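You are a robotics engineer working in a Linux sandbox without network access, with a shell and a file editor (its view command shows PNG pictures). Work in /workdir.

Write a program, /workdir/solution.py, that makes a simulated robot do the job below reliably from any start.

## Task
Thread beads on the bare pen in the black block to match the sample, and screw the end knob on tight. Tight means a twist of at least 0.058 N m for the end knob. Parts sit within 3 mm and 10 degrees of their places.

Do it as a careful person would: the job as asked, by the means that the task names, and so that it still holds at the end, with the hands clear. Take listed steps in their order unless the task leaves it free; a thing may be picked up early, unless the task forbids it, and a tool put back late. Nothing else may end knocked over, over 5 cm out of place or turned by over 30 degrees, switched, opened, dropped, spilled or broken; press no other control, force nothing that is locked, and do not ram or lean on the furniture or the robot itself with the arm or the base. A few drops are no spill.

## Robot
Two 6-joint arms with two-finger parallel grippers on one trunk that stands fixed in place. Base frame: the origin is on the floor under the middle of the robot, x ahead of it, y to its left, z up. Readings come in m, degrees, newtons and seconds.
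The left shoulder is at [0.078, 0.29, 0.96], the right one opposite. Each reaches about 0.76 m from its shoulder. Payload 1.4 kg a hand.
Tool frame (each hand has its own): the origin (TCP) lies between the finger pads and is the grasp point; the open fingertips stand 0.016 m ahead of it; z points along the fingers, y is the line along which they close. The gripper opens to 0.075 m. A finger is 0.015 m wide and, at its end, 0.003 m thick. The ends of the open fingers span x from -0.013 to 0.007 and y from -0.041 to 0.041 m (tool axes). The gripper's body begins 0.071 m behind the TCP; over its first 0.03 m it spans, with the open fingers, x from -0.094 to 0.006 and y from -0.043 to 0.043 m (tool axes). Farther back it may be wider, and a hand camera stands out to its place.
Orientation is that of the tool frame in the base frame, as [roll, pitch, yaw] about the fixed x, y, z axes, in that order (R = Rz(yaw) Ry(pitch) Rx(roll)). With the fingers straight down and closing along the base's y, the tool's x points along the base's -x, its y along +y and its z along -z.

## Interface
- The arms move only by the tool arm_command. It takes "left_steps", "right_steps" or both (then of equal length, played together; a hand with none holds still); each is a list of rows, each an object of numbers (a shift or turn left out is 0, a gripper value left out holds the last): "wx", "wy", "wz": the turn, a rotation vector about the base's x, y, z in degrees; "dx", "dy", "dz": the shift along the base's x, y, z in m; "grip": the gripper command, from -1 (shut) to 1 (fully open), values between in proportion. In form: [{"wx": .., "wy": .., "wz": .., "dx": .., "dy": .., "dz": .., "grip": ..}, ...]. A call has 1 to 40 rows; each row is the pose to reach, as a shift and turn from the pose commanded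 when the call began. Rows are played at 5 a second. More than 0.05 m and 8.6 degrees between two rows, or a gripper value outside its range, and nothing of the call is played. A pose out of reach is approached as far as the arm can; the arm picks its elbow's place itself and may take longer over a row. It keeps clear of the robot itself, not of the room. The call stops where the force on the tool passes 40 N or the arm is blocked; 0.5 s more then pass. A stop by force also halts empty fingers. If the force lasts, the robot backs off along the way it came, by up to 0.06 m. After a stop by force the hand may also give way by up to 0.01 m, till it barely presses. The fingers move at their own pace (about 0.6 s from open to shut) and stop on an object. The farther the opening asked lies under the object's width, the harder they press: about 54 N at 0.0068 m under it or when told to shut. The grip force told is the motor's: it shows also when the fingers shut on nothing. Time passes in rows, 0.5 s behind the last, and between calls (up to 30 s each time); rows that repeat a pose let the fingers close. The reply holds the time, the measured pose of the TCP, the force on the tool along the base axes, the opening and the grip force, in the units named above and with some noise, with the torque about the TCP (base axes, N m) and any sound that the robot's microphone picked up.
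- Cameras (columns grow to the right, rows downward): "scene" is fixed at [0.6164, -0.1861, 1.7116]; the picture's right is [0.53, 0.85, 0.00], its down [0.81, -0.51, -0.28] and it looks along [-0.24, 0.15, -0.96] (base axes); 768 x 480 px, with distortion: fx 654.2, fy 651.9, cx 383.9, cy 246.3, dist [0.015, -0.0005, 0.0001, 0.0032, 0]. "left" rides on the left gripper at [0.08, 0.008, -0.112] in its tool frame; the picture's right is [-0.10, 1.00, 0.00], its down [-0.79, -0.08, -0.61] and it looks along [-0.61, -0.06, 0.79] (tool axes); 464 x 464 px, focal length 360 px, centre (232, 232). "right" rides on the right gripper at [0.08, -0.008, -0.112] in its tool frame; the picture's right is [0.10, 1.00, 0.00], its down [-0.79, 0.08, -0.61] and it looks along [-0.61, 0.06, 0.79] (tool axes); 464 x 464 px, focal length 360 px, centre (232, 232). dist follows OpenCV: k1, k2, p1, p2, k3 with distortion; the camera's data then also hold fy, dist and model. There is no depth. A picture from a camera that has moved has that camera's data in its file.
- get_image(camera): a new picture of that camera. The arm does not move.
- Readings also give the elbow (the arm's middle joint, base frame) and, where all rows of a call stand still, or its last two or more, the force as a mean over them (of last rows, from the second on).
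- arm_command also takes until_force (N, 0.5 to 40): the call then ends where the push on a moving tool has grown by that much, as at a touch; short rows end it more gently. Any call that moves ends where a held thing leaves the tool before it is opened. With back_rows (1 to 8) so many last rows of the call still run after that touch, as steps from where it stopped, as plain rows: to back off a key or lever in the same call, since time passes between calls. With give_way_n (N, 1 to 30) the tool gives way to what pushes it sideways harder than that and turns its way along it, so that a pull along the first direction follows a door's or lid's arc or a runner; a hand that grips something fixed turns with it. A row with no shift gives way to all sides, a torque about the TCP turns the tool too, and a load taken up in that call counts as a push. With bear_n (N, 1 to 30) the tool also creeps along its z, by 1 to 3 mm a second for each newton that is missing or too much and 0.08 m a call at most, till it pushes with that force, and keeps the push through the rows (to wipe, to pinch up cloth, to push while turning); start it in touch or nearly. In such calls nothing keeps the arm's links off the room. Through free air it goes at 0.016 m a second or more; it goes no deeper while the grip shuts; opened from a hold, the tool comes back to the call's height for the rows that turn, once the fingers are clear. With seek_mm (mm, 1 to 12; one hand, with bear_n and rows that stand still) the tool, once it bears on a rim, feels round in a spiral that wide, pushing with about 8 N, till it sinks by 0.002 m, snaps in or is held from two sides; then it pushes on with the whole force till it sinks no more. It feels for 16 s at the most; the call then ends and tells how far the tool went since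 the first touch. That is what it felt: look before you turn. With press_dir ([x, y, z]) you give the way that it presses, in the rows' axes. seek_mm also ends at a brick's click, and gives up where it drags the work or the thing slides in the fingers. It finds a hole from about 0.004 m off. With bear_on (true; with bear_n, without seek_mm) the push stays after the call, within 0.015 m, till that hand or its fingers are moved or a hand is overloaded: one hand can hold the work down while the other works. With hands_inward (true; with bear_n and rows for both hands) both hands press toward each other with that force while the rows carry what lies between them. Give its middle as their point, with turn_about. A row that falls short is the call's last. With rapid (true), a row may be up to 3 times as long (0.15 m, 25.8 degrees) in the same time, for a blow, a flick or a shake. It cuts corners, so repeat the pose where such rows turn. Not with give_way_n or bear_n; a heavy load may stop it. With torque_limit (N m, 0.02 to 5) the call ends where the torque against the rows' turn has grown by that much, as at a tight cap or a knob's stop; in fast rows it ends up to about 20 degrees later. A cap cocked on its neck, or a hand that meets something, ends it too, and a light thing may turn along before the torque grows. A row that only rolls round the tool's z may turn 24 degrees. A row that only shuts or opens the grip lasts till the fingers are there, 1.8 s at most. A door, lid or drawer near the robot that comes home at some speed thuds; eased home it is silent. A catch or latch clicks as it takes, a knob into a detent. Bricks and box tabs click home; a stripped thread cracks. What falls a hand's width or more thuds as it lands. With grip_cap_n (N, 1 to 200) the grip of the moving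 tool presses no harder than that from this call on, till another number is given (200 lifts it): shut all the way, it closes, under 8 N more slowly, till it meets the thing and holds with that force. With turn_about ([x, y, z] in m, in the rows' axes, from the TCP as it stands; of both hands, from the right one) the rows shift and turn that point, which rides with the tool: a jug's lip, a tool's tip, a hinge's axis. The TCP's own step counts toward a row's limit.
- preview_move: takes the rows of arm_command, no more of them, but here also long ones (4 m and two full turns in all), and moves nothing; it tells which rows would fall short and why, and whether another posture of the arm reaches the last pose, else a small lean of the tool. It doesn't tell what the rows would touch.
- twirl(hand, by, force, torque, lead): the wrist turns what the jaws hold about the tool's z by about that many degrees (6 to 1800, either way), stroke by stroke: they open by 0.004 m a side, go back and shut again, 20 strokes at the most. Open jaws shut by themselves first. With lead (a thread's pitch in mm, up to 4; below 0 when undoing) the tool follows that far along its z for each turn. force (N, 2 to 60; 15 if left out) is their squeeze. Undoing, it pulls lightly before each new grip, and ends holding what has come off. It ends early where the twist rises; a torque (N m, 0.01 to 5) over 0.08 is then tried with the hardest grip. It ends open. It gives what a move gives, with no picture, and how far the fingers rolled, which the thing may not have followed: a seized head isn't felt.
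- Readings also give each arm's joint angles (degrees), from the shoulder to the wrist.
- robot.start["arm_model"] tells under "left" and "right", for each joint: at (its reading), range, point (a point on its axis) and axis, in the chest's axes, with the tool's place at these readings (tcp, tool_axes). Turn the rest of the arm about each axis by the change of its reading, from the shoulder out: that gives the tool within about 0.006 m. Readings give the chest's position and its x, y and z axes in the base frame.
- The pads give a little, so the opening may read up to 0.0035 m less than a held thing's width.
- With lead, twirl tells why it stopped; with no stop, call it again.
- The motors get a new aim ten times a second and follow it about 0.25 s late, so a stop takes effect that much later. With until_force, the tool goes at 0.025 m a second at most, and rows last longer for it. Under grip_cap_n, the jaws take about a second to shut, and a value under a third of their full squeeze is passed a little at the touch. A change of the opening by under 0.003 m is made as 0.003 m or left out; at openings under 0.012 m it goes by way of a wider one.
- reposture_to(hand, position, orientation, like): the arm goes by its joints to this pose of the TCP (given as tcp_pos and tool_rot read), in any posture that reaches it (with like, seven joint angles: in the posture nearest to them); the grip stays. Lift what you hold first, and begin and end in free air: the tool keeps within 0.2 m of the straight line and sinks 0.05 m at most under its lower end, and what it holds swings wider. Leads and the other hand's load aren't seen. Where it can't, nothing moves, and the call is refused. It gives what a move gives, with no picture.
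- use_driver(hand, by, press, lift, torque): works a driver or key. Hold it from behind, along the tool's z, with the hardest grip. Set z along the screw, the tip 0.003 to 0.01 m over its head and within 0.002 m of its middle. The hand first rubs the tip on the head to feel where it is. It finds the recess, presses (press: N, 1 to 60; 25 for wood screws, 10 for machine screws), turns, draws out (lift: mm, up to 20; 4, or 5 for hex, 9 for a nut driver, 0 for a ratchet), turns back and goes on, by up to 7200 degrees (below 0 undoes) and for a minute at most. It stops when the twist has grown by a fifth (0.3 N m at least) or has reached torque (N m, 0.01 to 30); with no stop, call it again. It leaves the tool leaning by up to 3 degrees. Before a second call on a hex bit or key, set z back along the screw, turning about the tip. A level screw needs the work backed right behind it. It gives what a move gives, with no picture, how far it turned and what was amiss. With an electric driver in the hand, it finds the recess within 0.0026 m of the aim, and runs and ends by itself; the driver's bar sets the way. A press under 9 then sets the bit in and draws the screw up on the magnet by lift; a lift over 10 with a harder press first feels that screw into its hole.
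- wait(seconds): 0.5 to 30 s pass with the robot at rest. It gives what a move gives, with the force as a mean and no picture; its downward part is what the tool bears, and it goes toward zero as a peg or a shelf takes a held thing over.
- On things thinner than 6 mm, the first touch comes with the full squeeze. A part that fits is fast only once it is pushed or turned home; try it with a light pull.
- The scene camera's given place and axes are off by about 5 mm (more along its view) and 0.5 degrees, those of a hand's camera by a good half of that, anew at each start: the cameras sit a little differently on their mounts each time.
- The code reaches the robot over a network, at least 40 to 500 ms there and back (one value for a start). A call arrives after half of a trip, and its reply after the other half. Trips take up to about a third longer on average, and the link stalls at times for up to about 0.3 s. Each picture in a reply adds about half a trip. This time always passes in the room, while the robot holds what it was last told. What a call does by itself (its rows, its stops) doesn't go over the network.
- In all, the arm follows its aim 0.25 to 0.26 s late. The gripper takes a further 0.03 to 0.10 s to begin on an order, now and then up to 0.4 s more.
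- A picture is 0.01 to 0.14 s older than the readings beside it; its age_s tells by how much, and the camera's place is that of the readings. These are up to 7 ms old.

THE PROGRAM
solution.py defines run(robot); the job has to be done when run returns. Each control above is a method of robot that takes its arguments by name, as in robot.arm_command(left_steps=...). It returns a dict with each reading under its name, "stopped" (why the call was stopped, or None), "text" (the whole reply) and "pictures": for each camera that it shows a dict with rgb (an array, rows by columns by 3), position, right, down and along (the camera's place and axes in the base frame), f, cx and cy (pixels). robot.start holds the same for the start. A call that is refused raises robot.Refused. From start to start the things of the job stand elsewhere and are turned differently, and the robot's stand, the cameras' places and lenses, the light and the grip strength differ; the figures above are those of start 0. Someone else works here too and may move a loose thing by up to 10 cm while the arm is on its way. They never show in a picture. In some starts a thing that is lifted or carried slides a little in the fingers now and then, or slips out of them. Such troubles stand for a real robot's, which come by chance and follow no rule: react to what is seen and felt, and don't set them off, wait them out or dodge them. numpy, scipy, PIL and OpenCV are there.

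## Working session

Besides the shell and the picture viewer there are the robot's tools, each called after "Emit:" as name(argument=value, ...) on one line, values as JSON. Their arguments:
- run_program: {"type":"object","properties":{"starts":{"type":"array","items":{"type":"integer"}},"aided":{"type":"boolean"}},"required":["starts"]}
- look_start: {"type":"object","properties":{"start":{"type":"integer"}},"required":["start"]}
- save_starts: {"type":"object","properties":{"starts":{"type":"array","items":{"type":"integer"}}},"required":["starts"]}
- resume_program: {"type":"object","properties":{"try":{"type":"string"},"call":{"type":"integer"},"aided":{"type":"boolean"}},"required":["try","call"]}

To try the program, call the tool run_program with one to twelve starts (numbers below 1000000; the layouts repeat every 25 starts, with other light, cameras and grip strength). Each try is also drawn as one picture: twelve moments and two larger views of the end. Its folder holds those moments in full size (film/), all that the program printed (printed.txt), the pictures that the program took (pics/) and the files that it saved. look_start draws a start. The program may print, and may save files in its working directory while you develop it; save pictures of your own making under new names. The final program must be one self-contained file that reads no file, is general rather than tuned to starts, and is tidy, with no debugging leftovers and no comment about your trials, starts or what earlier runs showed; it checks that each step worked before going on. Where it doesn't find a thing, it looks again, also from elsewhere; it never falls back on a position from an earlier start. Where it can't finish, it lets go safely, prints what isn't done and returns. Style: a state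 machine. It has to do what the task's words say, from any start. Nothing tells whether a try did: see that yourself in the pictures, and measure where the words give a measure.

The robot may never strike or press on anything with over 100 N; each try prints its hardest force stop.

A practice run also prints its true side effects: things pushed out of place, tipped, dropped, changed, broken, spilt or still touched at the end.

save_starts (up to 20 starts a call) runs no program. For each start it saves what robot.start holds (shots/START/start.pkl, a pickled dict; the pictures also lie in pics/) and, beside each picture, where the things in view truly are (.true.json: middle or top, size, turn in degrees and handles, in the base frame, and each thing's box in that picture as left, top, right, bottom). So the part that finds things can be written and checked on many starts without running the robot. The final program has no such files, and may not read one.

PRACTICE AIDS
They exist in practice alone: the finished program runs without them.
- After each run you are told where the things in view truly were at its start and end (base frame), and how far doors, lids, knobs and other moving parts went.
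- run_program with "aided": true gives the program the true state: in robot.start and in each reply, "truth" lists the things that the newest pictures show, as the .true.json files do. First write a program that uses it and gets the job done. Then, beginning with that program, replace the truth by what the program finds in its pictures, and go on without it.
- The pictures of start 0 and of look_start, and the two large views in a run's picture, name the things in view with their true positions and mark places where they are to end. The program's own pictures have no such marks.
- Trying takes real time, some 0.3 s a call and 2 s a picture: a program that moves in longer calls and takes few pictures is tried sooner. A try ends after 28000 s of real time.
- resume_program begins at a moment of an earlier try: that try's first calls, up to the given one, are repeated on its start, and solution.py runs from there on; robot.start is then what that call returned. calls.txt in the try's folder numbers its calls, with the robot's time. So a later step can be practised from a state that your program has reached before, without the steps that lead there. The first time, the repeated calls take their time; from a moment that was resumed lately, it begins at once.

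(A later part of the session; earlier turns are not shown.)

```bash
cd /workdir; for r in 063_start5012 063_start31337 063_start612; do echo == $r; ls runs/$r; cat runs/$r/notes.txt | cut -c1-200 | head -90; done
```

```text
== 063_start5012
calls.txt
dev.pkl
film
film.png
notes.txt
pics
printed.txt
solution.py
65   stack [('gold', np.float64(0.82)), ('purple', np.float64(0.93)), ('white', np.float64(0.73)), ('pink', np.float64(0.97)), ('teal', np.float64(0.95)), ('gold', np.float64(0.74))]
65 ## sample: gold, purple, white, pink, teal, gold, knob
65   chose [524.1 -62.9 744. ] right 0.0 35.0 34.800000000000004 room 38.2
68   sight 28 gold [524.5 -62.4 744. ] 1.00 0.37 [0.5 1.1]
69     land [ 0.6 -3.3 -1.5] [ 1.1 -3.1  0. ]
70     land [0.1 0.4 0. ] [0.1 0.4 0. ]
71     land [ 0.3 -0.1  0.6] [ 0.1 -0.2  0. ]
72     touch 0.54 738.9 [-5.5, -2.6, 2.5]
73     touch 0.02 738.2 [-4.1, -1.5, 4.8]
74   sight 29 gold [523.5 -62.1 742.2] 1.00 1.54 [ 2.1 -2.9]
75     land [-0.2 -1.  -1.8] [ 0.5 -0.6  0. ]
76     land [-1.   0.5 -0.5] [-0.9  0.6  0. ]
79   thread 59.99999999999999 135.21538041458774 2.070375104258455 0.31823647244420566
83     land [0.2 0.3 0.4] [0.1 0.3 0. ]
85    32 part [-0.9 -0.3  0.5] [-0.9 -0.3  0.3] 0.98 0.84
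85    32 rod -0.5 0.087
85    31 rod 1.0 0.114
85   miss 3.92 [0.4 3.6 4. ]
86     land [0.8 0.8 0.2] [0.8 0.8 0. ]
87     land [-0.3 -0.4 -0.9] [-0.1 -0.4  0. ]
88     land [-1.   0.1  0.2] [-1.   0.1  0. ]
89     land [-0.6 -0.3  1.4] [-0.7 -0.2  0. ]
90     land [ 0.  -0.1  0.2] [-0.  -0.1  0. ]
92    34 part [-0.9 -0.3  0.3] [-0.9 -0.3  0.4] 0.98 0.89
92    34 rod -0.6 0.081
92    33 rod 1.0 0.114
92   miss 0.19 [0.4 3.4 4. ]
93   sunk [ -1.6   3.9 -12.4]
97   seated 35 gold [-2.3 -0.7 -1.4] 0.47
97 ## the gold is on the rod
97   chose [ 288.5 -250.3  747. ] right 49.99999999999999 35.0 37.8 room 17.7
100   sight 36 purple [ 288.7 -248.3  747. ] 1.00 0.24 [1.3 3. ]
101     land [-0.1  0.   0.7] [-0.7  0.   0. ]
102     land [-0.6 -0.4  0.2] [-0.8 -0.4  0. ]
103     touch 0.87 741.1 [-0.7, 0.4, 1.6]
104     touch 0.30 740.1 [-4.2, -0.7, 7.3]
105     touch 0.09 740.0 [-4.3, -0.8, 10.7]
106   sight 37 purple [ 287.5 -250.3  747. ] 1.00 0.50 [ 1.  -2.6]
107     land [0.7 0.3 1. ] [-0.3  0.4  0. ]
108     land [ 0.9 -1.   0.3] [ 0.6 -1.   0. ]
111   thread 59.99999999999999 135.21538041458774 2.070375104258455 0.31823647244420566
115     land [0.2 0.9 1.7] [0.  0.9 0. ]
117    40 part [-0.7 -0.2  0.5] [ 0.1  0.  -0.5] 0.97 1.00
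117   seated 38 gold [-2.4 -0.7 -2. ] 0.47
117    40 rod -4.0 0.075
117   seated 39 gold [-2.1  0.9  0.2] 0.42
117    39 rod 4.6 0.124
117   miss 4.61 [-4.1  2.2  6.4]
118     land [-0.3 -0.5 -0.8] [-0.2 -0.5  0. ]
119     land [ 0.2 -0.6 -0.6] [ 0.3 -0.7  0. ]
120     land [-0.   0.6 -0.2] [0.  0.6 0. ]
121     land [ 0.1 -0.4  0.3] [ 0.  -0.4  0. ]
123    42 part [-0.4 -0.1  1. ] [-0.1 -0.  -0.6] 0.97 1.00
123   seated 38 gold [-2.4 -0.7 -2. ] 0.47
123    42 rod -4.1 0.078
123   seated 41 gold [-2.4  1.1  0.1] 0.43
123    41 rod 4.8 0.124
123   miss 0.46 [-4.3  2.   6. ]
124   sunk [ -4.6   2.6 -12.3]
128   seated 43 purple [-2.6 -0.8 -1.3] 0.83
128 ## the purple is on the rod
128   chose [ 346.2 -410.1  755. ] right -10.000000000000002 35.0 38.00000000000001 room 15.1
132   sight 44 white [ 346.9 -408.9  755. ] 1.00 0.04 [3.  0.3]
133     land [ 0.1 -0.4 -0.2] [ 0.2 -0.5  0. ]
134     land [0.2 0.7 0.6] [-0.2  0.8  0. ]
135     touch 0.56 750.3 [-2.4, 1.1, 4.2]
136     touch 0.12 749.9 [-2.8, 0.7, 6.8]
137   sight 45 white [ 345.4 -408.8  754.9] 0.92 0.35 [-1.3 -1.8]
138     land [-0.5 -0.3 -0.4] [-0.2 -0.4  0. ]
141   thread 59.99999999999999 135.21538041458774 2.070375104258455 0.31823647244420566
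145     land [ 1.3 -2.2  1.2] [ 1.1 -2.2  0. ]
147    48 part [-1.  -0.3  1.4] [ 0.   0.  -0.2] 0.95 0.76
147   seated 46 purple [-2.8 -0.8 -1.3] 0.83
147    48 rod -4.3 0.074
147   seated 47 purple [-2.3  1.   1.2] 0.95
147    47 rod 4.5 0.122
147   miss 2.26 [-4.   2.   3.9]
148     land [-1.2  0.2 -0.8] [-1.1  0.2  0. ]
149     land [0.1 0.1 0.6] [0.  0.1 0. ]
151    50 part [-1.1 -0.3  0.7] [ 0.3  0.1 -0.4] 0.97 0.74
151   seated 46 purple [-2.8 -0.8 -1.3] 0.83
151    50 rod -4.5 0.069
151   seated 49 purple [-2.3  1.   1.2] 0.93
151    49 rod 4.5 0.126
151   miss 0.16 [-4.2  1.5  4.6]
152   sunk [-1.9  4.  -3.7]
152 ## align: the white did not go onto the rod
156   thread 70.0 140.2153804145877 2.1780259928037453 0.3182364724442056
161     land [-0.4  0.5  1. ] [-0.5  0.5  0. ]
163    53 part [-1.1 -0.4  1.1] [-0.1 -0.1  0.2] 0.93 0.70
== 063_start31337
calls.txt
dev.pkl
film
film.png
notes.txt
pics
printed.txt
solution.py
64   stack [('gold', np.float64(0.86)), ('purple', np.float64(0.92)), ('white', np.float64(0.75)), ('pink', np.float64(0.98)), ('teal', np.float64(0.92)), ('gold', np.float64(0.82))]
64 ## sample: gold, purple, white, pink, teal, gold, knob
64   chose [526.1 -64.  744. ] right 0.0 35.0 34.800000000000004 room 38.5
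67   sight 28 gold [525.3 -64.3 744. ] 1.00 0.42 [ 0.3 -1.2]
68     land [ 0.9 -2.6 -2.8] [ 1.8 -2.2  0. ]
69     land [-0.1  0.4  1.1] [-0.5  0.2  0. ]
70     touch 0.34 739.6 [-4.3, -1.2, 4.8]
71     touch 0.07 739.1 [-4.2, -1.3, 4.5]
72   sight 29 gold [523.8 -65.1 743.1] 1.00 1.49 [ 0.5 -2.6]
73     land [-1.1 -1.1 -1.8] [-0.4 -0.8  0. ]
74     land [ 0.4  0.4 -0.5] [0.6 0.5 0. ]
77   thread 59.99999999999999 135.12022768017744 1.9363583918056047 0.31920679855943385
81     land [0.1 0.4 0.4] [0.  0.4 0. ]
83    32 part [1.2 0.4 2. ] [-0.4 -0.1 -1.2] 0.96 0.82
83    32 rod -0.3 0.073
83    31 rod 1.8 0.121
83   miss 1.69 [-1.5  1.1  4. ]
84     land [-0.4  0.9 -0.9] [-0.3  0.9  0. ]
85     land [0.3 0.3 0.5] [0.2 0.3 0. ]
87    34 part [1.2 0.4 2.1] [-0.5 -0.1 -1.2] 0.96 0.76
87    34 rod -0.3 0.073
87    33 rod 1.6 0.118
87   miss 0.34 [-1.4  0.8  4. ]
88   sunk [ -3.7   1.  -12.8]
92   seated 35 gold [ 0.   0.  -0.3] 0.64
92 ## the gold is on the rod
92   chose [ 289.3 -251.   747. ] right 49.99999999999999 35.0 37.8 room 17.2
95   sight 36 purple [ 287.4 -252.6  747. ] 1.00 0.29 [ 2.3 -3.1]
96     land [-0.4 -0.7  0.2] [-0.6 -0.7  0. ]
97     land [ 0.9  0.2 -0.1] [1.  0.2 0. ]
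98     touch 1.15 739.9 [-0.2, -0.7, 1.6]
99     touch 0.04 739.7 [-3.0, 0.5, 7.8]
100   sight 37 purple [ 285.8 -253.1  746.7] 0.98 0.44 [ 3.1 -1.2]
101     land [-1.   0.3  0. ] [-1.   0.3  0. ]
104   thread 59.99999999999999 135.12022768017744 1.9363583918056047 0.31920679855943385
108     land [-0.2  1.2  0.7] [-0.3  1.2  0. ]
110    40 part [1.2 0.4 2.2] [ 1.3  0.4 -2.3] 0.90 0.97
110   seated 38 gold [-0.4 -0.1 -0.4] 0.60
110    40 rod -0.8 0.068
110   seated 39 gold [-1.1  0.5 -1.7] 0.61
110    39 rod 1.5 0.123
110   miss 2.81 [-2.8 -2.6  5.9]
111     land [ 0.2 -0.4 -0.1] [ 0.2 -0.4  0. ]
112     land [0.8 0.4 0.2] [0.7 0.4 0. ]
113     land [ 0.2 -0.1 -0.3] [ 0.3 -0.1  0. ]
115    42 part [1.8 0.5 2.3] [ 1.4  0.4 -2.7] 0.88 0.95
115   seated 38 gold [-0.4 -0.1 -0.4] 0.60
115    42 rod -0.4 0.071
115   seated 41 gold [-1.2  0.5 -2.2] 0.59
115    41 rod 1.7 0.121
115   miss 0.17 [-3.  -2.6  6.3]
116   sunk [ -5.1  -2.1 -12.6]
120   seated 43 purple [-1.7 -0.5 -0.4] 0.83
120 ## the purple is on the rod
120   chose [ 346.1 -410.5  755. ] right -10.000000000000002 35.0 38.00000000000001 room 14.8
124   sight 44 white [ 345.6 -410.3  755. ] 1.00 0.04 [ 0.  -0.7]
125     land [0.1 0.1 0.5] [-0.2  0.1  0. ]
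126     land [-0.8  0.3 -1. ] [-0.2  0.1  0. ]
127     touch 0.87 750.4 [-2.1, 1.7, 3.4]
128     touch 0.12 749.9 [-4.0, 1.0, 7.1]
129   sight 45 white [ 344.3 -409.8  754.9] 0.95 0.35 [-0.2 -1.4]
130     land [-0.5 -0.6  0. ] [-0.5 -0.6  0. ]
133   thread 59.99999999999999 135.12022768017744 1.9363583918056047 0.31920679855943385
137     land [-0.2 -0.9 -0.1] [-0.2 -0.9  0. ]
139    48 part [1.6 0.5 2.1] [0.7 0.2 0.2] 0.87 0.83
139   seated 46 purple [-1.6 -0.5 -0.2] 0.83
139    48 rod -2.5 0.053
139   seated 47 purple [-2.5  1.1 -2.3] 0.98
139    47 rod 3.8 0.127
139   miss 4.71 [-4.7 -1.3  2.4]
140     land [ 0.5 -0.4  0.9] [ 0.4 -0.3  0. ]
141     land [-0.6 -0.1 -0.4] [-0.6 -0.1  0. ]
142     land [ 0.1 -0.7 -0.2] [ 0.2 -0.8  0. ]
143     land [-0.2  0.   0.7] [-0.3  0.   0. ]
145    50 part [1.6 0.5 2.5] [0.8 0.2 0.3] 0.83 0.76
145   seated 46 purple [-1.6 -0.5 -0.2] 0.83
145    50 rod -2.8 0.057
145   seated 49 purple [-2.1  1.  -2.5] 1.00
145    49 rod 3.6 0.128
145   miss 0.41 [-4.9 -1.9  1.8]
146   sunk [-1.7  0.2 -0.7]
146 ## align: the white did not go onto the rod
150   thread 70.0 140.12022768017744 2.1776317455456327 0.31920679855943385
155     land [0.1 0.7 0.7] [0.  0.7 0. ]
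157    53 part [0.8 0.3 2.6] [0.8 0.3 0.3] 0.86 0.97
157   seated 51 purple [-1.4 -0.5 -1. ] 0.79
157    53 rod -1.8 0.101
157   seated 52 purple [-2.9  0.7 -0.9] 0.94
157    52 rod 3.1 0.119
157   miss 2.41 [-3.4 -0.9  1.2]
== 063_start612
calls.txt
dev.pkl
film
film.png
notes.txt
pics
printed.txt
solution.py
63   stack [('gold', np.float64(0.83)), ('purple', np.float64(0.95)), ('white', np.float64(0.77)), ('pink', np.float64(0.98)), ('teal', np.float64(0.93)), ('gold', np.float64(0.77))]
63 ## sample: gold, purple, white, pink, teal, gold, knob
63   chose [524.2 -62.8 744. ] right 0.0 35.0 34.800000000000004 room 38.4
66   sight 28 gold [524.5 -63.1 744. ] 1.00 0.33 [-1.   0.2]
67     land [ 0.5 -2.9 -1.8] [ 1.1 -2.6  0. ]
68     land [0.  0.4 1.7] [-0.6  0.1  0. ]
69     touch 0.38 739.1 [-4.3, -1.5, 3.5]
70     touch 0.00 738.5 [-5.6, -2.4, 4.5]
71   sight 29 gold [523.4 -63.4 742.5] 1.00 1.13 [ 1.2 -2.6]
72     land [-0.4 -1.2 -2.2] [ 0.4 -0.7  0. ]
73     land [0.4 0.8 0.1] [0.4 0.8 0. ]
76   thread 59.99999999999999 135.34854646326582 1.937679749113929 0.3176098925680077
80     land [-0.2  0.8  0.2] [-0.2  0.8  0. ]
82    32 part [-0.7 -0.2  0.7] [ 0.   0.  -0.9] 0.98 0.78
82    32 rod 0.4 0.073
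82    31 rod -0.5 0.112
82   miss 1.80 [0.8 0.7 4. ]
83     land [-0.3 -0.5  0.3] [-0.3 -0.5  0. ]
84     land [0.3 0.5 0.3] [0.2 0.5 0. ]
85     land [-0.  -0.  -0.6] [ 0.1 -0.   0. ]
87    34 part [-0.5 -0.2  1.1] [-0.5 -0.2 -1.1] 0.98 0.83
87    34 rod 0.6 0.071
87    33 rod -0.6 0.113
87   miss 0.44 [1.3 1.4 4. ]
88   sunk [ -1.7   0.7 -13. ]
92   seated 35 gold [-1.7 -0.5 -0.9] 0.67
92 ## the gold is on the rod
92   chose [ 288.  -250.1  747. ] right 49.99999999999999 35.0 37.8 room 17.7
96   sight 36 purple [ 288.8 -250.9  747. ] 1.00 0.25 [-2.  -0.6]
97     land [-0.6  0.4  0.6] [-1.1  0.4  0. ]
98     land [-0.9 -0.3  0.2] [-1.1 -0.3  0. ]
99     touch 1.23 739.6 [-2.6, 0.8, 0.6]
100     touch 0.11 739.2 [-1.7, 0.6, 8.6]
101   sight 37 purple [ 288.  -252.6  746.2] 0.97 0.48 [ 0.2 -2.7]
102     land [-0.2 -0.8  0.6] [-0.8 -0.8  0. ]
105   thread 59.99999999999999 135.34854646326582 1.937679749113929 0.3176098925680077
109     land [-1.2  0.6  0.3] [-1.2  0.6  0. ]
111    40 part [-0.7 -0.2  0.9] [ 0.8  0.3 -1.6] 0.97 0.94
111   seated 38 gold [-1.7 -0.5 -1.7] 0.59
111    40 rod -2.6 0.068
111   seated 39 gold [-0.9  0.4 -0.8] 0.65
111    39 rod 2.7 0.120
111   miss 3.66 [-3.  -0.1  6.4]
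112     land [ 0.2  0.7 -0.5] [0.2 0.7 0. ]
113     land [ 0.  -0.8  0.9] [-0.1 -0.8  0. ]
114     land [1.  0.8 0.5] [1.  0.8 0. ]
115     land [0.6 0.  0.7] [0.5 0.  0. ]
116     land [ 0.  -0.6 -0.2] [ 0.1 -0.6  0. ]
117     land [-0.1  0.1 -0.9] [0.  0.1 0. ]
119    42 part [-0.5 -0.2  1.2] [ 0.8  0.2 -1.6] 0.93 0.86
119   seated 38 gold [-1.7 -0.5 -1.7] 0.59
119    42 rod -2.7 0.067
119   seated 41 gold [-1.1  0.5 -1. ] 0.68
119    41 rod 3.0 0.114
119   miss 0.21 [-3.3  0.1  6.2]
120   sunk [ -4.1  -0.  -12.1]
124   seated 43 purple [-2.  -0.6 -1.5] 0.83
124 ## the purple is on the rod
124   chose [ 345.1 -409.1  755. ] right -9.999999999999998 35.0 38.00000000000001 room 14.5
128   sight 44 white [ 345.6 -408.4  755. ] 1.00 0.10 [1.9 0.4]
129     land [-1.4  0.5  0.4] [-1.6  0.6  0. ]
130     land [ 0.4 -0.7 -0.1] [ 0.4 -0.7  0. ]
131     touch 1.06 748.9 [-1.5, 1.5, 4.0]
132     touch 0.18 748.4 [-1.9, 2.3, 6.9]
133   sight 45 white [ 345.6 -409.1  753.4] 0.91 0.25 [-1.4 -1.6]
134     land [ 0.  -0.2  0.9] [-0.5  0.   0. ]
137   thread 59.99999999999999 135.34854646326582 1.937679749113929 0.3176098925680077
141     land [-0.4 -0.7  1. ] [-0.5 -0.6  0. ]
143    48 part [-0.5 -0.2  0.9] [ 0.9  0.3 -0.5] 0.95 0.81
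143   seated 46 purple [-2.1 -0.6 -1.4] 0.83
143    48 rod -2.6 0.046
143   seated 47 purple [-1.2  0.5 -1. ] 0.87
143    47 rod 2.9 0.129
143   miss 3.09 [-3.2 -0.1  3.5]
144     land [-0.5 -0.6  0.2] [-0.5 -0.6  0. ]
145     land [-0.  -0.7  0.1] [-0.  -0.7  0. ]
146     land [1.  0.1 0.1] [1.  0.1 0. ]
147     land [-0.4  0.5 -0.9] [-0.3  0.4  0. ]
148     land [0.8 0.2 0.4] [0.8 0.2 0. ]
149     land [-1.3 -0.7  0.3] [-1.4 -0.7  0. ]
150     land [-0.2 -0.4 -0.3] [-0.1 -0.4  0. ]
152    50 part [-0.8 -0.3  1.1] [ 0.2  0.1 -0.4] 0.91 0.94
152   seated 46 purple [-2.1 -0.6 -1.4] 0.83
152    50 rod -3.3 0.037
152   seated 49 purple [-1.4  0.6 -0.3] 0.92
152    49 rod 3.2 0.119
152   miss 0.12 [-3.1  0.9  3.6]
153   sunk [ -4.1   0.5 -13.1]
157   seated 51 white [-2.1 -0.7 -1.6] 0.97
157 ## the white is on the rod
```

```bash
cd /workdir; sed -n 84,175p runs/063_start5012/notes.txt | cut -c1-160; echo; cat dev/w61.py; cat dev/off.py
```

```text
151    49 rod 4.5 0.126
151   miss 0.16 [-4.2  1.5  4.6]
152   sunk [-1.9  4.  -3.7]
152 ## align: the white did not go onto the rod
156   thread 70.0 140.2153804145877 2.1780259928037453 0.3182364724442056
161     land [-0.4  0.5  1. ] [-0.5  0.5  0. ]
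163    53 part [-1.1 -0.4  1.1] [-0.1 -0.1  0.2] 0.93 0.70
163   seated 51 purple [-2.  -0.8 -2.1] 0.83
163    53 rod -2.2 0.102
163   seated 52 purple [-1.8  0.4  3.1] 0.90
163    52 rod 3.7 0.114
163   miss 5.80 [-2.7  4.8  4. ]
164     land [ 0.3  0.8 -1.9] [0.6 0.8 0. ]
165     land [ 0.6 -0.4  1.4] [ 0.4 -0.3  0. ]
166     land [-0.2 -0.1 -0.1] [-0.2 -0.1  0. ]
168    55 part [-0.9 -0.4  0.9] [-0.4 -0.1  0.2] 0.95 0.85
168   seated 51 purple [-2.  -0.8 -2.1] 0.83
168    55 rod -2.3 0.100
168   seated 54 purple [-2.   0.5  3.3] 0.95
168    54 rod 4.0 0.113
168   miss 0.32 [-2.9  4.9  4.3]
169   sunk [-2.1  5.2 -7.5]
169 ## align: the white did not go onto the rod
173   thread 70.0 145.2153804145877 2.320375104258455 0.31823647244420566
178     land [ 0.4  1.4 -0.9] [0.5 1.4 0. ]
180    58 part [-0.7 -0.2  0.9] [-0.2 -0.1  0.8] 0.94 0.86
180   seated 56 purple [-2.3 -0.7 -2.1] 0.83
180    58 rod -2.4 0.076
180   seated 57 purple [-1.9  0.4  3.5] 0.95
180    57 rod 3.8 0.113
180   miss 7.08 [-2.5  5.7  3.5]
181     land [-0.4 -0.6  0.5] [-0.5 -0.6  0. ]
182     land [0.  0.5 0.7] [-0.1  0.5  0. ]
183     land [-0.2 -0.1 -0.2] [-0.2 -0.1  0. ]
185    60 part [-0.6 -0.2  1.2] [ 0.2  0.1 -0.2] 0.96 0.69
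185   seated 56 purple [-2.3 -0.7 -2.1] 0.83
185    60 rod -2.4 0.073
185   seated 59 purple [-2.   0.5  3.7] 0.97
185    59 rod 4.0 0.109
185   miss 0.66 [-2.9  4.6  3.9]
186     land [0.4 0.1 1. ] [0.3 0.1 0. ]
188    62 part [-1.  -0.3  0.9] [0.2 0.1 0.7] 0.95 0.83
188   seated 56 purple [-2.3 -0.7 -2.1] 0.83
188    62 rod -2.4 0.073
188   seated 61 purple [-1.8  0.5  3.6] 0.95
188    61 rod 3.8 0.113
188   miss 0.49 [-2.6  5.1  3.5]
189   sunk [-1.1  5.8 -6.8]
189 ## align: the white did not go onto the rod
221   chose [371.2 -34.1 745. ] right 0.0 35.0 38.00000000000001 room 50.2
224   sight 73 white [368.1 -33.1 745. ] 0.88 0.27 [ 6.9 -2.3]
225     land [1.1 0.2 0.4] [1. 0. 0.]
226     land [-1.8 -0.9 -0.9] [-1.4 -0.5  0. ]
227     touch 0.84 739.3 [-1.5, -0.2, 2.5]
228     touch 0.03 738.7 [-4.0, -3.7, 5.5]
229   sight 74 white [368.1 -33.6 743.7] 0.83 0.21 [-0.8 -2.1]
230     land [ 0.3 -1.  -0.9] [ 0.7 -0.6  0. ]
231     land [-0.5 -0.6 -0.5] [-0.3 -0.4  0. ]
234   thread 59.99999999999999 135.21538041458774 2.070375104258455 0.31823647244420566
238     land [-0.1  1.5  0.5] [-0.2  1.5  0. ]
240    77 part [-0.9 -0.3  0.5] [ 0.6  0.2 -0.4] 0.97 0.86
240   seated 75 purple [-1.5 -0.5 -2.6] 0.83
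240    77 rod -1.4 0.076
240   seated 76 purple [-1.8  0.8  3.7] 0.93
240    76 rod 3.9 0.119
240   miss 5.53 [-2.8  3.6  4.4]
241     land [ 0.2 -0.8 -0.2] [ 0.2 -0.8  0. ]
242     land [ 0.  0. -1.] [0.2 0.  0. ]
244    79 part [-0.6 -0.2  0.9] [ 0.4  0.1 -0.6] 0.95 0.95
244   seated 75 purple [-1.5 -0.5 -2.6] 0.83
244    79 rod -1.4 0.077
244   seated 78 purple [-2.1  0.9  3.7] 0.96
244    78 rod 4.2 0.118
244   miss 0.10 [-3.   3.6  4.2]
245   sunk [ -4.2   3.5 -11.1]
249   seated 80 white [-2.6 -0.8 -1.4] 0.86
249 ## the white is on the rod
255 ## not done: threading the pink, threading the teal, threading the gold, threading the knob, tightening the knob, the check against the sample
255 ## calls 255 views 81 real 241 cpu 22 rss 294 (-1, -1) (-1, -1)

from off import *
run=sys.argv[1]; ids=[int(x) for x in sys.argv[2:]]
D=dev(run); ims=[]
for i in ids:
    v=D['views'][i]; ims.append(lab(cv2.cvtColor(pic(v)['rgb'],cv2.COLOR_BGR2RGB)[...,::-1].copy(),'%d %s c%d'%(i,v['arm'],v['call'])))
sheet(ims,4,'a.png')
seen=set()
for v in [dict(truth=D['start']['truth'],call=0)]+D['views']:
    for t in v['truth'] or []:
        k=(t['name'],tuple(t['centre']),t.get('tilt'))
        if k not in seen: seen.add(k); print(v['call'],t['name'],np.array(t['centre'])*1e3,t.get('tilt'),t.get('yaw'))
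import sys,glob,pickle,time; sys.path.insert(0,'/workdir/dev')
from prog import *
import prog
from common import sheet,crop,lab
np.set_printoptions(precision=2,suppress=True,linewidth=220)
def dev(run):
    g=sorted(glob.glob(f'/workdir/runs/{run}*/dev.pkl')); return pickle.load(open(g[0],'rb'))
def pic(v):
    p=dict(v['picture']); p['rgb']=cv2.imdecode(p['rgb'],1); return p
def arms_of(D): return {n:Arm(n,D['start']) for n in('left','right')}
def view_of(D,i,arms,cal=True):
    v=D['views'][i]; a=arms[v['arm']]; a.q=v['q']; a.sense=v['sense']; a.width=v['width']
    r=[c for c in D['calls'][:v['call']] if c[0]!='get_image'][-1][2]; a.read=Pose(np.array(r[a.name+'_tcp_pos']),a.read.R)
    if cal: a.errors=v['errors'].copy(); a.tips=v['tips'].copy(); a.table_colour=v['table']
    V=View(a,pic(v)); V.id=i; V.truth=v['truth']; V.tag=v['tag']; return V
def things(D,n=None):
    T={}
    for t in [D['start'].get('truth',[])]+[v['truth'] or [] for v in D['views'][:n]]:
        for x in t: T[x['name'],tuple(x['centre'])]=x
    return list(T.values())
def half(im): return cv2.resize(im,None,fx=.5,fy=.5,interpolation=cv2.INTER_AREA)
STARTS=(100,101,103,108,110,112,117,119,120)
def calibrated(s):
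    C=pickle.load(open('/workdir/dev/cal21.pkl','rb'))[s]; D=dev('021_start%d'%s); A=arms_of(D)
    for n,a in A.items(): a.errors,a.tips=C[n]
    return D,A,[view_of(D,i,A,0) for i in range(len(D['views']))]
```

```bash
cd /workdir; sed -n 1,400p src/g_job.py
```

```text
# ---------------------------------------------------------------- the job

# Survey views: ahead of and beside the work's middle (m), the hand's swing and tilt (degrees).
SIGHTS = [(-0.06, -0.22, 0, 10), (0.08, -0.22, 30, 20), (0.18, -0.08, 15, 12), (-0.10, -0.05, -20, 5),
          (0.06, 0, 25, 30), (0.19, 0.03, -10, 12), (-0.02, 0, 0, 18), (0.08, 0.18, -35, 20),
          (-0.08, 0.16, 10, 10), (0.01, 0.08, -45, 25)]
# A picking hand's tilt and swing (degrees); the fine ones serve only where no usual one does.
USUAL = list(product((-30, -20, -10, 10, 20, 25, 30, 35, 40, 45, 48, 51, 54), range(-120, 121, 10)))
FINE = list(product([*range(-35, 0, 5), *range(5, 35, 5), *range(32, 55, 2)], range(-120, 121, 5)))
ABOVE = 55 * MM * UP                                            # from where it looks at its part
DRAW = 40 * MM                                                  # how far a part out of reach is drawn nearer
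NUDGES = np.array([0, 0, 0.9, -0.9, 0, 1.5, -1.5, 0, 0]) * MM   # lengthwise offsets after each miss of the rod
Grasp = namedtuple("Grasp", "arm azimuth tilt opening room")
Post = namedtuple("Post", "cost azimuth pose balls")            # a place to watch a pen from
Threading = namedtuple("Threading", "cost azimuth watch")


def strain(q):
    """A cost that grows as the arm stretches, which makes it less precise."""
    return max(0, 65 - q[2] / DEG) / 10 + max(0, 38 - q[2] / DEG) / 2


def tower(place):
    """Balls that cover a pen, which may lean a little in its socket."""
    heights = np.arange(COLLAR - 25 * MM, TIP + 5 * MM, 10 * MM)
    return [np.r_[place[:2], height, np.interp(height - COLLAR, [0, 25 * MM], [9 * MM, 13 * MM])] for height in heights]


def grip_point(kind, tilt):
    """Where a part's middle lies in the tool frame when the fingertips reach round its foot."""
    lowest = np.array([-1.5 * MM * np.sign(tilt), 0, max(1.6 * MM, 0.32 * kind.half) - kind.half])
    return hand_pose(lowest, 0, tilt, CORNER if tilt > 0 else HEEL).local(np.zeros(3))


class Job:
    """The state machine: each state is a method that returns the next one."""

    TRIES = 9                           # at one step
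    TURNS = 9                           # of the knob at the most
    MARGIN = 0.035                      # N m, several times the error of a measured twist

    def __init__(self, robot):
        self.rig = Rig(robot)
        self.arms, self.ground = self.rig.arms, self.rig.ground
        self.things = []                # the loose parts, the best seen first
        self.pen = self.tip = self.sample = None
        self.order, self.done = [], 0
        self.posts, self.ways, self.tried = {}, {}, []
        self.thing = self.grasp = self.held = None
        self.in_doubt = False           # whether the next part may be on the rod already
        self.twists = []                # read at the end of each stroke on the knob
        self.turned = self.surplus = 0.0        # the sums of the strokes' angles and of their twists beyond TIGHT
        self.verified = False
        self.failures, self.searches = Counter(), 0
        self.troubles = Trouble, robot.Refused, ValueError, cv2.error       # the last two: fits without a solution

    def run(self):
        state = self.survey
        while state:
            try:
                state = state()
            except self.troubles as trouble:
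                print(f"{state.__name__}: {trouble}")
                self.failures[state.__name__, self.done] += 1
                spent = self.failures[state.__name__, self.done] >= self.TRIES
                state = self.finish if spent else self.recover

    @property
    def kind(self):
        return self.order[self.done]

    @property
    def needed(self):
        """How many parts like the next one are still to be threaded."""
        return self.order[self.done:].count(self.kind)

    @property
    def tight(self):
        return self.surplus > self.MARGIN

    @property
    def seat(self):
        """The height of the top of what is threaded."""
        return COLLAR + sum(2 * kind.half for kind in self.order[:self.done])

    def rest(self, number):
        """Where the middle of a part belongs."""
        tops = np.cumsum([2 * kind.half for kind in self.order])
        return flat(self.pen) + (COLLAR + tops[number] - self.order[number].half) * UP

    @property
    def foot(self):
        """The point about which the pen leans in its socket."""
        return flat(self.pen) + (TABLE + 6 * MM) * UP

    # ------------------------------------------------------------ looking around

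    def survey(self):
        """Look over the table from many poses, calibrate the arms and find everything."""
        views = []
        for arm in self.arms:
            self.rig.anchor(arm)
            for bearing in (50, 25, -5):
                self.rig.travel(arm, arm.home(bearing * DEG), OPEN)
                views.append(self.rig.look(arm))
        self.ground.carve(views, self.arms)
        self.ground.solid[:] = False
        self.ground.measure()
        beads = [found[0].place for kind in BEADS[1:] if (found := gather(spot(views, kind), kind, 45, least=2))]
        if not beads:
            raise Trouble("no beads in view")
        views += self.look_around(np.mean(beads, axis=0), SIGHTS)
        for arm in self.arms:
            find_fingertips(arm, [view for view in views if view.arm is arm])
        for view in views:
            view.place()
        calibrate(self.arms, views)
        self.ground.clear()
        self.update_things(views)
        return self.read_sample

    def look_around(self, middle, sights, spread=1):
        ahead, views = unit(flat(middle)), []
        for arm in self.arms:
            self.rig.park(self.rig.other(arm))
            for far, beside, swing, tilt in sights:
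                target = flat(middle) + spread * (far * ahead + beside * arm.inward * np.cross(UP, ahead)) + TABLE * UP
                pose = self.overview(arm, target, swing * DEG * arm.inward, tilt * DEG)
                if pose is not None:
                    self.rig.travel(arm, pose, OPEN)
                    views.append(self.rig.look(arm))
        return views

    def overview(self, arm, target, swing, tilt):
        """A high pose that looks at a target, as near to the given swing and tilt as there is room."""
        changes = sorted(product(range(-75, 76, 15), range(0, 41, 5)), key=lambda c: abs(c[0]) + 3 * c[1])
        for more_swing, more_tilt in np.radians(changes):
            angles = arm.bearing(target) + swing + more_swing, tilt + more_tilt
            near = arm.facing(target, *angles, 0)
            pose = arm.facing(target, *angles, (near.at(CORNER)[2] - CRUISE - 0.02) / (near.R @ GAZE)[2])
            q = arm.solve(pose)
            if (q is not None and arm.distance(pose.p) > 0.19 and self.rig.gap(arm, q, OPEN) > 0.05
                    and self.ground.room(arm.balls(q, OPEN), self.rig.towers) > 0.04):
                return pose
        return None

    def update_things(self, views):
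        """Take the pen, the sample, the loose parts and the obstacles from new views."""
        things = take_stock(views)
        for barrel in [thing for thing in things if thing.kind is BARREL][1::-1]:
            top = np.array([flat(barrel.place) + 22 * MM * heading(a) + (TABLE + BLOCK) * UP for a in range(6)])
            colours = [sample(s.view.colour, s.view.project(top)[None]) for s in barrel.sightings]
            colour = np.median(colours, axis=(0, 1, 2))
            if WOOD.likeness(colour) > 0.5:
                self.sample = barrel.place
            elif colour[2] < -0.6 and (self.pen is None or norm(barrel.place - self.pen) > 4 * MM):
                self.pen, self.tip = barrel.place, flat(barrel.place) + TIP * UP
        if self.pen is None or self.sample is None:
            raise Trouble("the bare pen or the sample is not in view")
        fresh = [Thing(thing.kind, thing.place) for thing in things
                 if thing.kind in PARTS and norm(thing.place - self.pen) < 0.45]
        self.things = fresh + [old for old in self.things if seen_empty(views, old.place) == 0
                               and all(norm(old.place - new.place) > 0.02 for new in fresh)]
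        self.rig.towers = tower(self.pen) + tower(self.sample)
        self.ground.carve(views, self.arms)
        self.ground.forget([self.pen, self.sample], self.things)
        self.ground.measure()
        self.posts, self.ways = {arm: self.find_posts(arm, self.pen, TIP - 30 * MM) for arm in self.arms}, {}

    def find_posts(self, arm, place, height):
        """The poses from which an arm's camera sees a pen from the side, the best first."""
        target, posts = flat(place) + height * UP, []
        for distance, swing in product((0.25, 0.29, 0.33, 0.38, 0.44), np.radians(range(-100, 101, 5))):
            azimuth = arm.bearing(place) + swing
            for tilt in np.radians([40, 33]):
                pose = arm.facing(target, azimuth, tilt, distance)
                q = arm.solve(pose)
                if q is not None and self.in_sight(pose.times(arm.mount()).p, target):
                    balls = arm.balls(q, OPEN)
                    if self.ground.room(balls, self.rig.towers) > 0.015 and arm.distance(pose.p) > 0.17:
                        posts.append(Post(12 * (distance - 0.25) + 0.1 * abs(swing) + strain(q), azimuth, pose, balls))
                        break
        return sorted(posts, key=lambda post: post.cost)

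    def side_views(self, place, count):
        """Close views of a pen from different sides."""
        views, azimuths = [], []
        for arm in sorted(self.arms, key=lambda each: each.distance(place)):
            self.rig.park(self.rig.other(arm))
            for post in self.find_posts(arm, place, COLLAR + 30 * MM) if len(views) < count else []:
                if len(views) < count and all(abs(wrap(post.azimuth - azimuth)) > 27 * DEG for azimuth in azimuths):
                    self.rig.travel(arm, post.pose, OPEN)
                    views.append(self.rig.look(arm))
                    azimuths.append(post.azimuth)
        if not views:
            raise Trouble("no pose gives a side view")
        return views

    def in_sight(self, eye, target):
        """Whether the other pen stands neither before nor behind the one that is looked at."""
        side = unit(np.cross(UP, target - eye))
        return max(abs(side @ (place - eye)) for place in (self.pen, self.sample)) > 0.035

    def read_pen(self, place, count):
        """The beads on a finished pen from the collar up, or None if they are not clear."""
        views = self.side_views(place, count)
        for view in views:
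            barrel = trace(view, BARREL, place, view.pixels(10 * MM, place))
            view.camera = view.camera.moved(place - view.on_plane(barrel.pixel, place))
        kinds, scores = zip(*read_stack(views, place))
        note("  stack", [(k.name, round(s, 2)) for k, s in zip(kinds, scores)])
        return list(kinds) if min(scores) > 0.3 else None

    def read_sample(self):
        beads = self.read_pen(self.sample, 2 + self.failures["read_sample", 0])
        if beads is None:
            raise Trouble("the sample's beads are not clear")
        self.order = beads + [KNOB]
        print("sample:", ", ".join(kind.name for kind in self.order))
        return self.choose

    def search(self):
        """Look over the table again, each time from other poses, and closely round a lost part's last place."""
        self.searches += 1
        misses = self.failures["choose", self.done]
        sights = np.array(SIGHTS[self.searches % 2::2])
        sights += np.random.default_rng(self.searches).uniform(-1, 1, sights.shape) * [0.03, 0.03, 15, 3]
        views = self.look_around(0.9 * self.pen, sights, 1 + 0.15 * misses)
        if misses and self.thing:
            views += self.look_around(self.thing.place, sights, 0.4)
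        self.update_things(views)
        return self.inspect if self.in_doubt else self.pending

    @property
    def pending(self):
        """The state that begins the first step that is not done."""
        if not self.order:
            return self.read_sample
        return self.choose if self.done < len(self.order) else self.verify if self.tight else self.screw

    def seated(self, view, number, lift=0.0):
        """How far from its nominal place a view shows a threaded bead, or None if it is not there."""
        kind, rest = self.order[number], self.rest(number) + lift * UP
        place = view.on_plane(trace(view, kind, rest, view.pixels(8 * MM, rest)).pixel, rest)
        note("  seated", view.id, kind.name, (place - rest) * 1e3, "%.2f" % match([view], kind, place))
        return place - rest if match([view], kind, place) > 0.3 and abs(place - rest)[2] < 5 * MM else None

    def inspect(self):
        """See whether the part that left the fingers got onto the pen."""
        loose = sum(thing.kind is self.kind for thing in self.things)
        self.in_doubt = False
        if loose >= self.needed:
            return self.choose
        if self.kind is KNOB or all(self.seated(view, self.done) is not None for view in self.side_views(self.pen, 2)):
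            return self.advance
        return self.choose

    def verify(self):
        """Compare the finished pen with the sample."""
        if self.read_pen(self.pen, 2 + self.failures["verify", self.done]) != self.order[:-1]:
            raise Trouble("the pen does not look like the sample")
        self.verified = True
        return self.finish

    # ------------------------------------------------------------ picking

    def choose(self):
        """Choose the next part, the arm and the hand's direction; the less well seen spares come last."""
        things = [thing for thing in self.things if thing.kind is self.kind]
        if not things:
            raise Trouble(f"no {self.kind.name} is in view")
        for choice, angles, least in ((things[:self.needed], USUAL, 3 * MM), (things, FINE, -6 * MM)):
            plans = [(cost + self.afterwards(grasp) + 60 * (rank >= self.needed), grasp, thing)
                     for rank, thing in enumerate(choice) for cost, grasp in self.grasps(thing, angles, least)]
            for _, grasp, thing in sorted(plans, key=lambda plan: plan[0]):
                pose = hand_pose(thing.place, grasp.azimuth, grasp.tilt, grip_point(thing.kind, grasp.tilt))
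                if self.rig.can_descend(grasp.arm, pose, grasp.opening):
                    self.grasp, self.thing = grasp, thing
                    note("  chose", self.thing.place * 1e3, self.grasp.arm.name, (self.grasp.azimuth - self.grasp.arm.bearing(self.thing.place)) / DEG, self.grasp.tilt / DEG, self.grasp.opening * 1e3, "room %.1f" % (grasp.room * 1e3))
                    self.tried.append(grasp)
                    return self.pick
        self.thing = things[self.failures["rake", self.done] % len(things)]
        return self.rake

    def afterwards(self, grasp):
        """The cost of what follows from a grasp; one that cannot thread has to put its part down."""
        way = self.threading(grasp.arm, grasp.tilt)
        repeats = sum(each.arm is grasp.arm and abs(each.azimuth - grasp.azimuth) < 15 * DEG for each in self.tried)
        return 3 * repeats + (way.cost if way else 20)

    def obstacles(self, but=None):
        """Balls that cover the pens and the loose parts."""
        return self.rig.towers + [np.r_[thing.place, thing.kind.radius] for thing in self.things if thing is not but]

    def grasps(self, thing, angles, least):
        """The ways to take a part that leave the hand at least so much room, each with its cost."""
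        others = self.obstacles(but=thing)
        for arm, (tilt, swing) in product(self.arms, np.radians(angles)):
            azimuth = arm.bearing(thing.place) + swing
            pose = hand_pose(thing.place, azimuth, tilt, grip_point(thing.kind, tilt))
            q = arm.solve(pose, 2 * DEG)
            if q is None or not self.ground.shows(pose.times(arm.mount()).p + ABOVE, thing.place, others):
                continue
            for spare, penalty in ((21 * MM, 0), (11 * MM, 2)):
                opening = 2 * thing.kind.radius + spare
                room = self.ground.room(arm.balls(q, opening), others, int(thing.raised))
                if room > least:
                    cost = (abs(tilt / DEG - 36) + abs(swing / DEG) / 5) / 8 + strain(q) / 2 + penalty
                    cost += np.interp(room / MM, [-6, 3, 10], [35, 3.5, 0])
                    yield cost, Grasp(arm, azimuth, tilt, opening, room)
                if room > 10 * MM:
                    break

    def close_in(self, arm, pose, opening):
        """Go to above a pose at the chosen part, and return the hand's sighting of the part from there."""
        self.rig.park(self.rig.other(arm))
        self.rig.travel(arm, pose.moved(ABOVE), opening)
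        self.things.remove(self.thing)
        seen = self.sight(arm, self.thing.place, 15 * MM)
        if seen.share < (0.4 if self.kind is KNOB else 0.6) or self.kind.oddness(seen.colour) > 1.3:
            raise Trouble(f"the {self.kind.name} is no longer where it was")
        return seen

    def pick(self):
        """Take the part under the hand's camera and lift it.

        A view from above and the height at which the fingertips touch down give the part's place;
        the flat view from between the fingers only centres it sideways.
        """
        arm, azimuth, tilt, opening, room = self.grasp
        offset = grip_point(self.kind, tilt)
        above = self.close_in(arm, hand_pose(self.thing.place, azimuth, tilt, offset), opening)
        place = above.view.at_height(above.pixel, self.thing.place[2])
        self.rig.land(arm, offset, place + 22 * MM * UP, 3 * MM, 3 * MM)
        self.rig.hover(arm, offset, place, 2.5 * MM, 2.5 * MM)
        height = self.rig.touch_down(arm) + self.kind.half
        if abs(height - place[2]) > 6 * MM:
            raise Trouble("the fingertips meet something at another height than the part's foot")
        if height < place[2] + np.clip(room, 0, 3 * MM):        # or else the hand may rest on a neighbour
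            place = above.view.at_height(above.pixel, height)
        close = self.sight(arm, place, 3 * MM)
        if close.share > 0.6:
            side = close.view.across(place)
            place += side * (side @ (close.view.on_plane(close.pixel, place) - place))
        self.rig.land(arm, offset, place, 1.3 * MM, 0.9 * MM)
        if norm(place - arm.pose.at(offset)) > 3 * MM:
            raise Trouble("the fingers do not get to the part")
        self.rig.grip(arm, 0, 6)                    # slowly, so that the part neither tips nor shoots out
        self.rig.grip(arm, 0)
        self.held = arm.pose.local(place) * [1, 0, 1]
        self.check_hold()
        self.rig.rise(arm)
        askew = arm.width < 2 * self.kind.radius - 2.4 * MM and len(self.tried) < 4
        return self.align if self.threading(arm, tilt) and not askew else self.set_down

    def rake_plan(self):
        """The arm, its roomiest pose and the point of its shut fingers that rests on the part's far side."""
        thing, plans = self.thing, []
        arm = min(self.arms, key=lambda each: each.distance(thing.place))
        bearing, others = arm.bearing(thing.place), self.obstacles(but=thing)
        edge = thing.place + thing.kind.half * UP + 4 * MM * heading(bearing)
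        for tilt, swing, side in product(np.radians(range(40, 61, 2)), np.radians(range(-30, 31, 5)), (1, -1)):
            offset = NAIL * [1, -side, 1]
            pose = hand_pose(edge, bearing + swing, tilt, offset, side * 90 * DEG)
            ends = [arm.solve(pose.moved(-way * heading(bearing)), 8 * DEG) for way in (0, DRAW)]
            if all(q is not None for q in ends):
                room = min(self.ground.room(arm.balls(q, 0), others) for q in ends)
                if room > 0:
                    plans.append((strain(ends[0]) + 0.5 * max(0, 12 - room / MM), pose, offset))
        for _, pose, offset in sorted(plans, key=lambda plan: plan[0]):
            if not thing.raised and self.rig.can_descend(arm, pose, 0):
                note("  rake", arm.name, _, arm.solve(pose) / DEG)
                return arm, pose, offset
        raise Trouble(f"the {self.kind.name} is out of reach")

    def rake(self):
        """Draw a part that no grasp reaches toward the robot, under the side of the shut fingers."""
        arm, pose, offset = self.rake_plan()
        above = self.close_in(arm, pose, 0)
        place = above.view.at_height(above.pixel, self.thing.place[2])
        edge = pose.at(offset) + place - self.thing.place
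        self.rig.land(arm, offset, edge + 22 * MM * UP, 3 * MM, 3 * MM)
        self.rig.hover(arm, offset, edge, 6 * MM, 2 * MM)
        self.rig.touch_down(arm)
        start, pressed = arm.pose, arm.pose.moved(-10 * MM * UP)
        way = -(DRAW + 10 * MM) * heading(arm.bearing(place))       # the pressing hand trails by the excess
        self.rig.follow(arm, self.rig.line(arm, pressed, pressed.moved(way)))
        self.things.insert(0, Thing(self.kind, place + flat(arm.pose.at(offset) - start.at(offset))))
        note("  raked", (arm.pose.at(offset) - start.at(offset)) * 1e3)
        self.rig.rise(arm)
        return self.choose

    def sight(self, arm, place, reach):
        """A hand's sighting of the next part within reach of a place."""
        view, kind = self.rig.look(arm), DOME if self.kind is KNOB else self.kind
        mask = np.maximum(view.standing(), view.mask(kind))
        seen = examine(view, kind, place, view.pixels(reach, place), mask)
        if reach > 5 * MM:
            seen = examine(view, kind, view.at_height(seen.pixel, place[2]), 3, mask)
        note("  sight", view.id, kind.name, view.at_height(seen.pixel, place[2]) * 1e3, "%.2f %.2f" % (seen.share, kind.oddness(seen.colour)), seen.pixel - view.project(place))
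```

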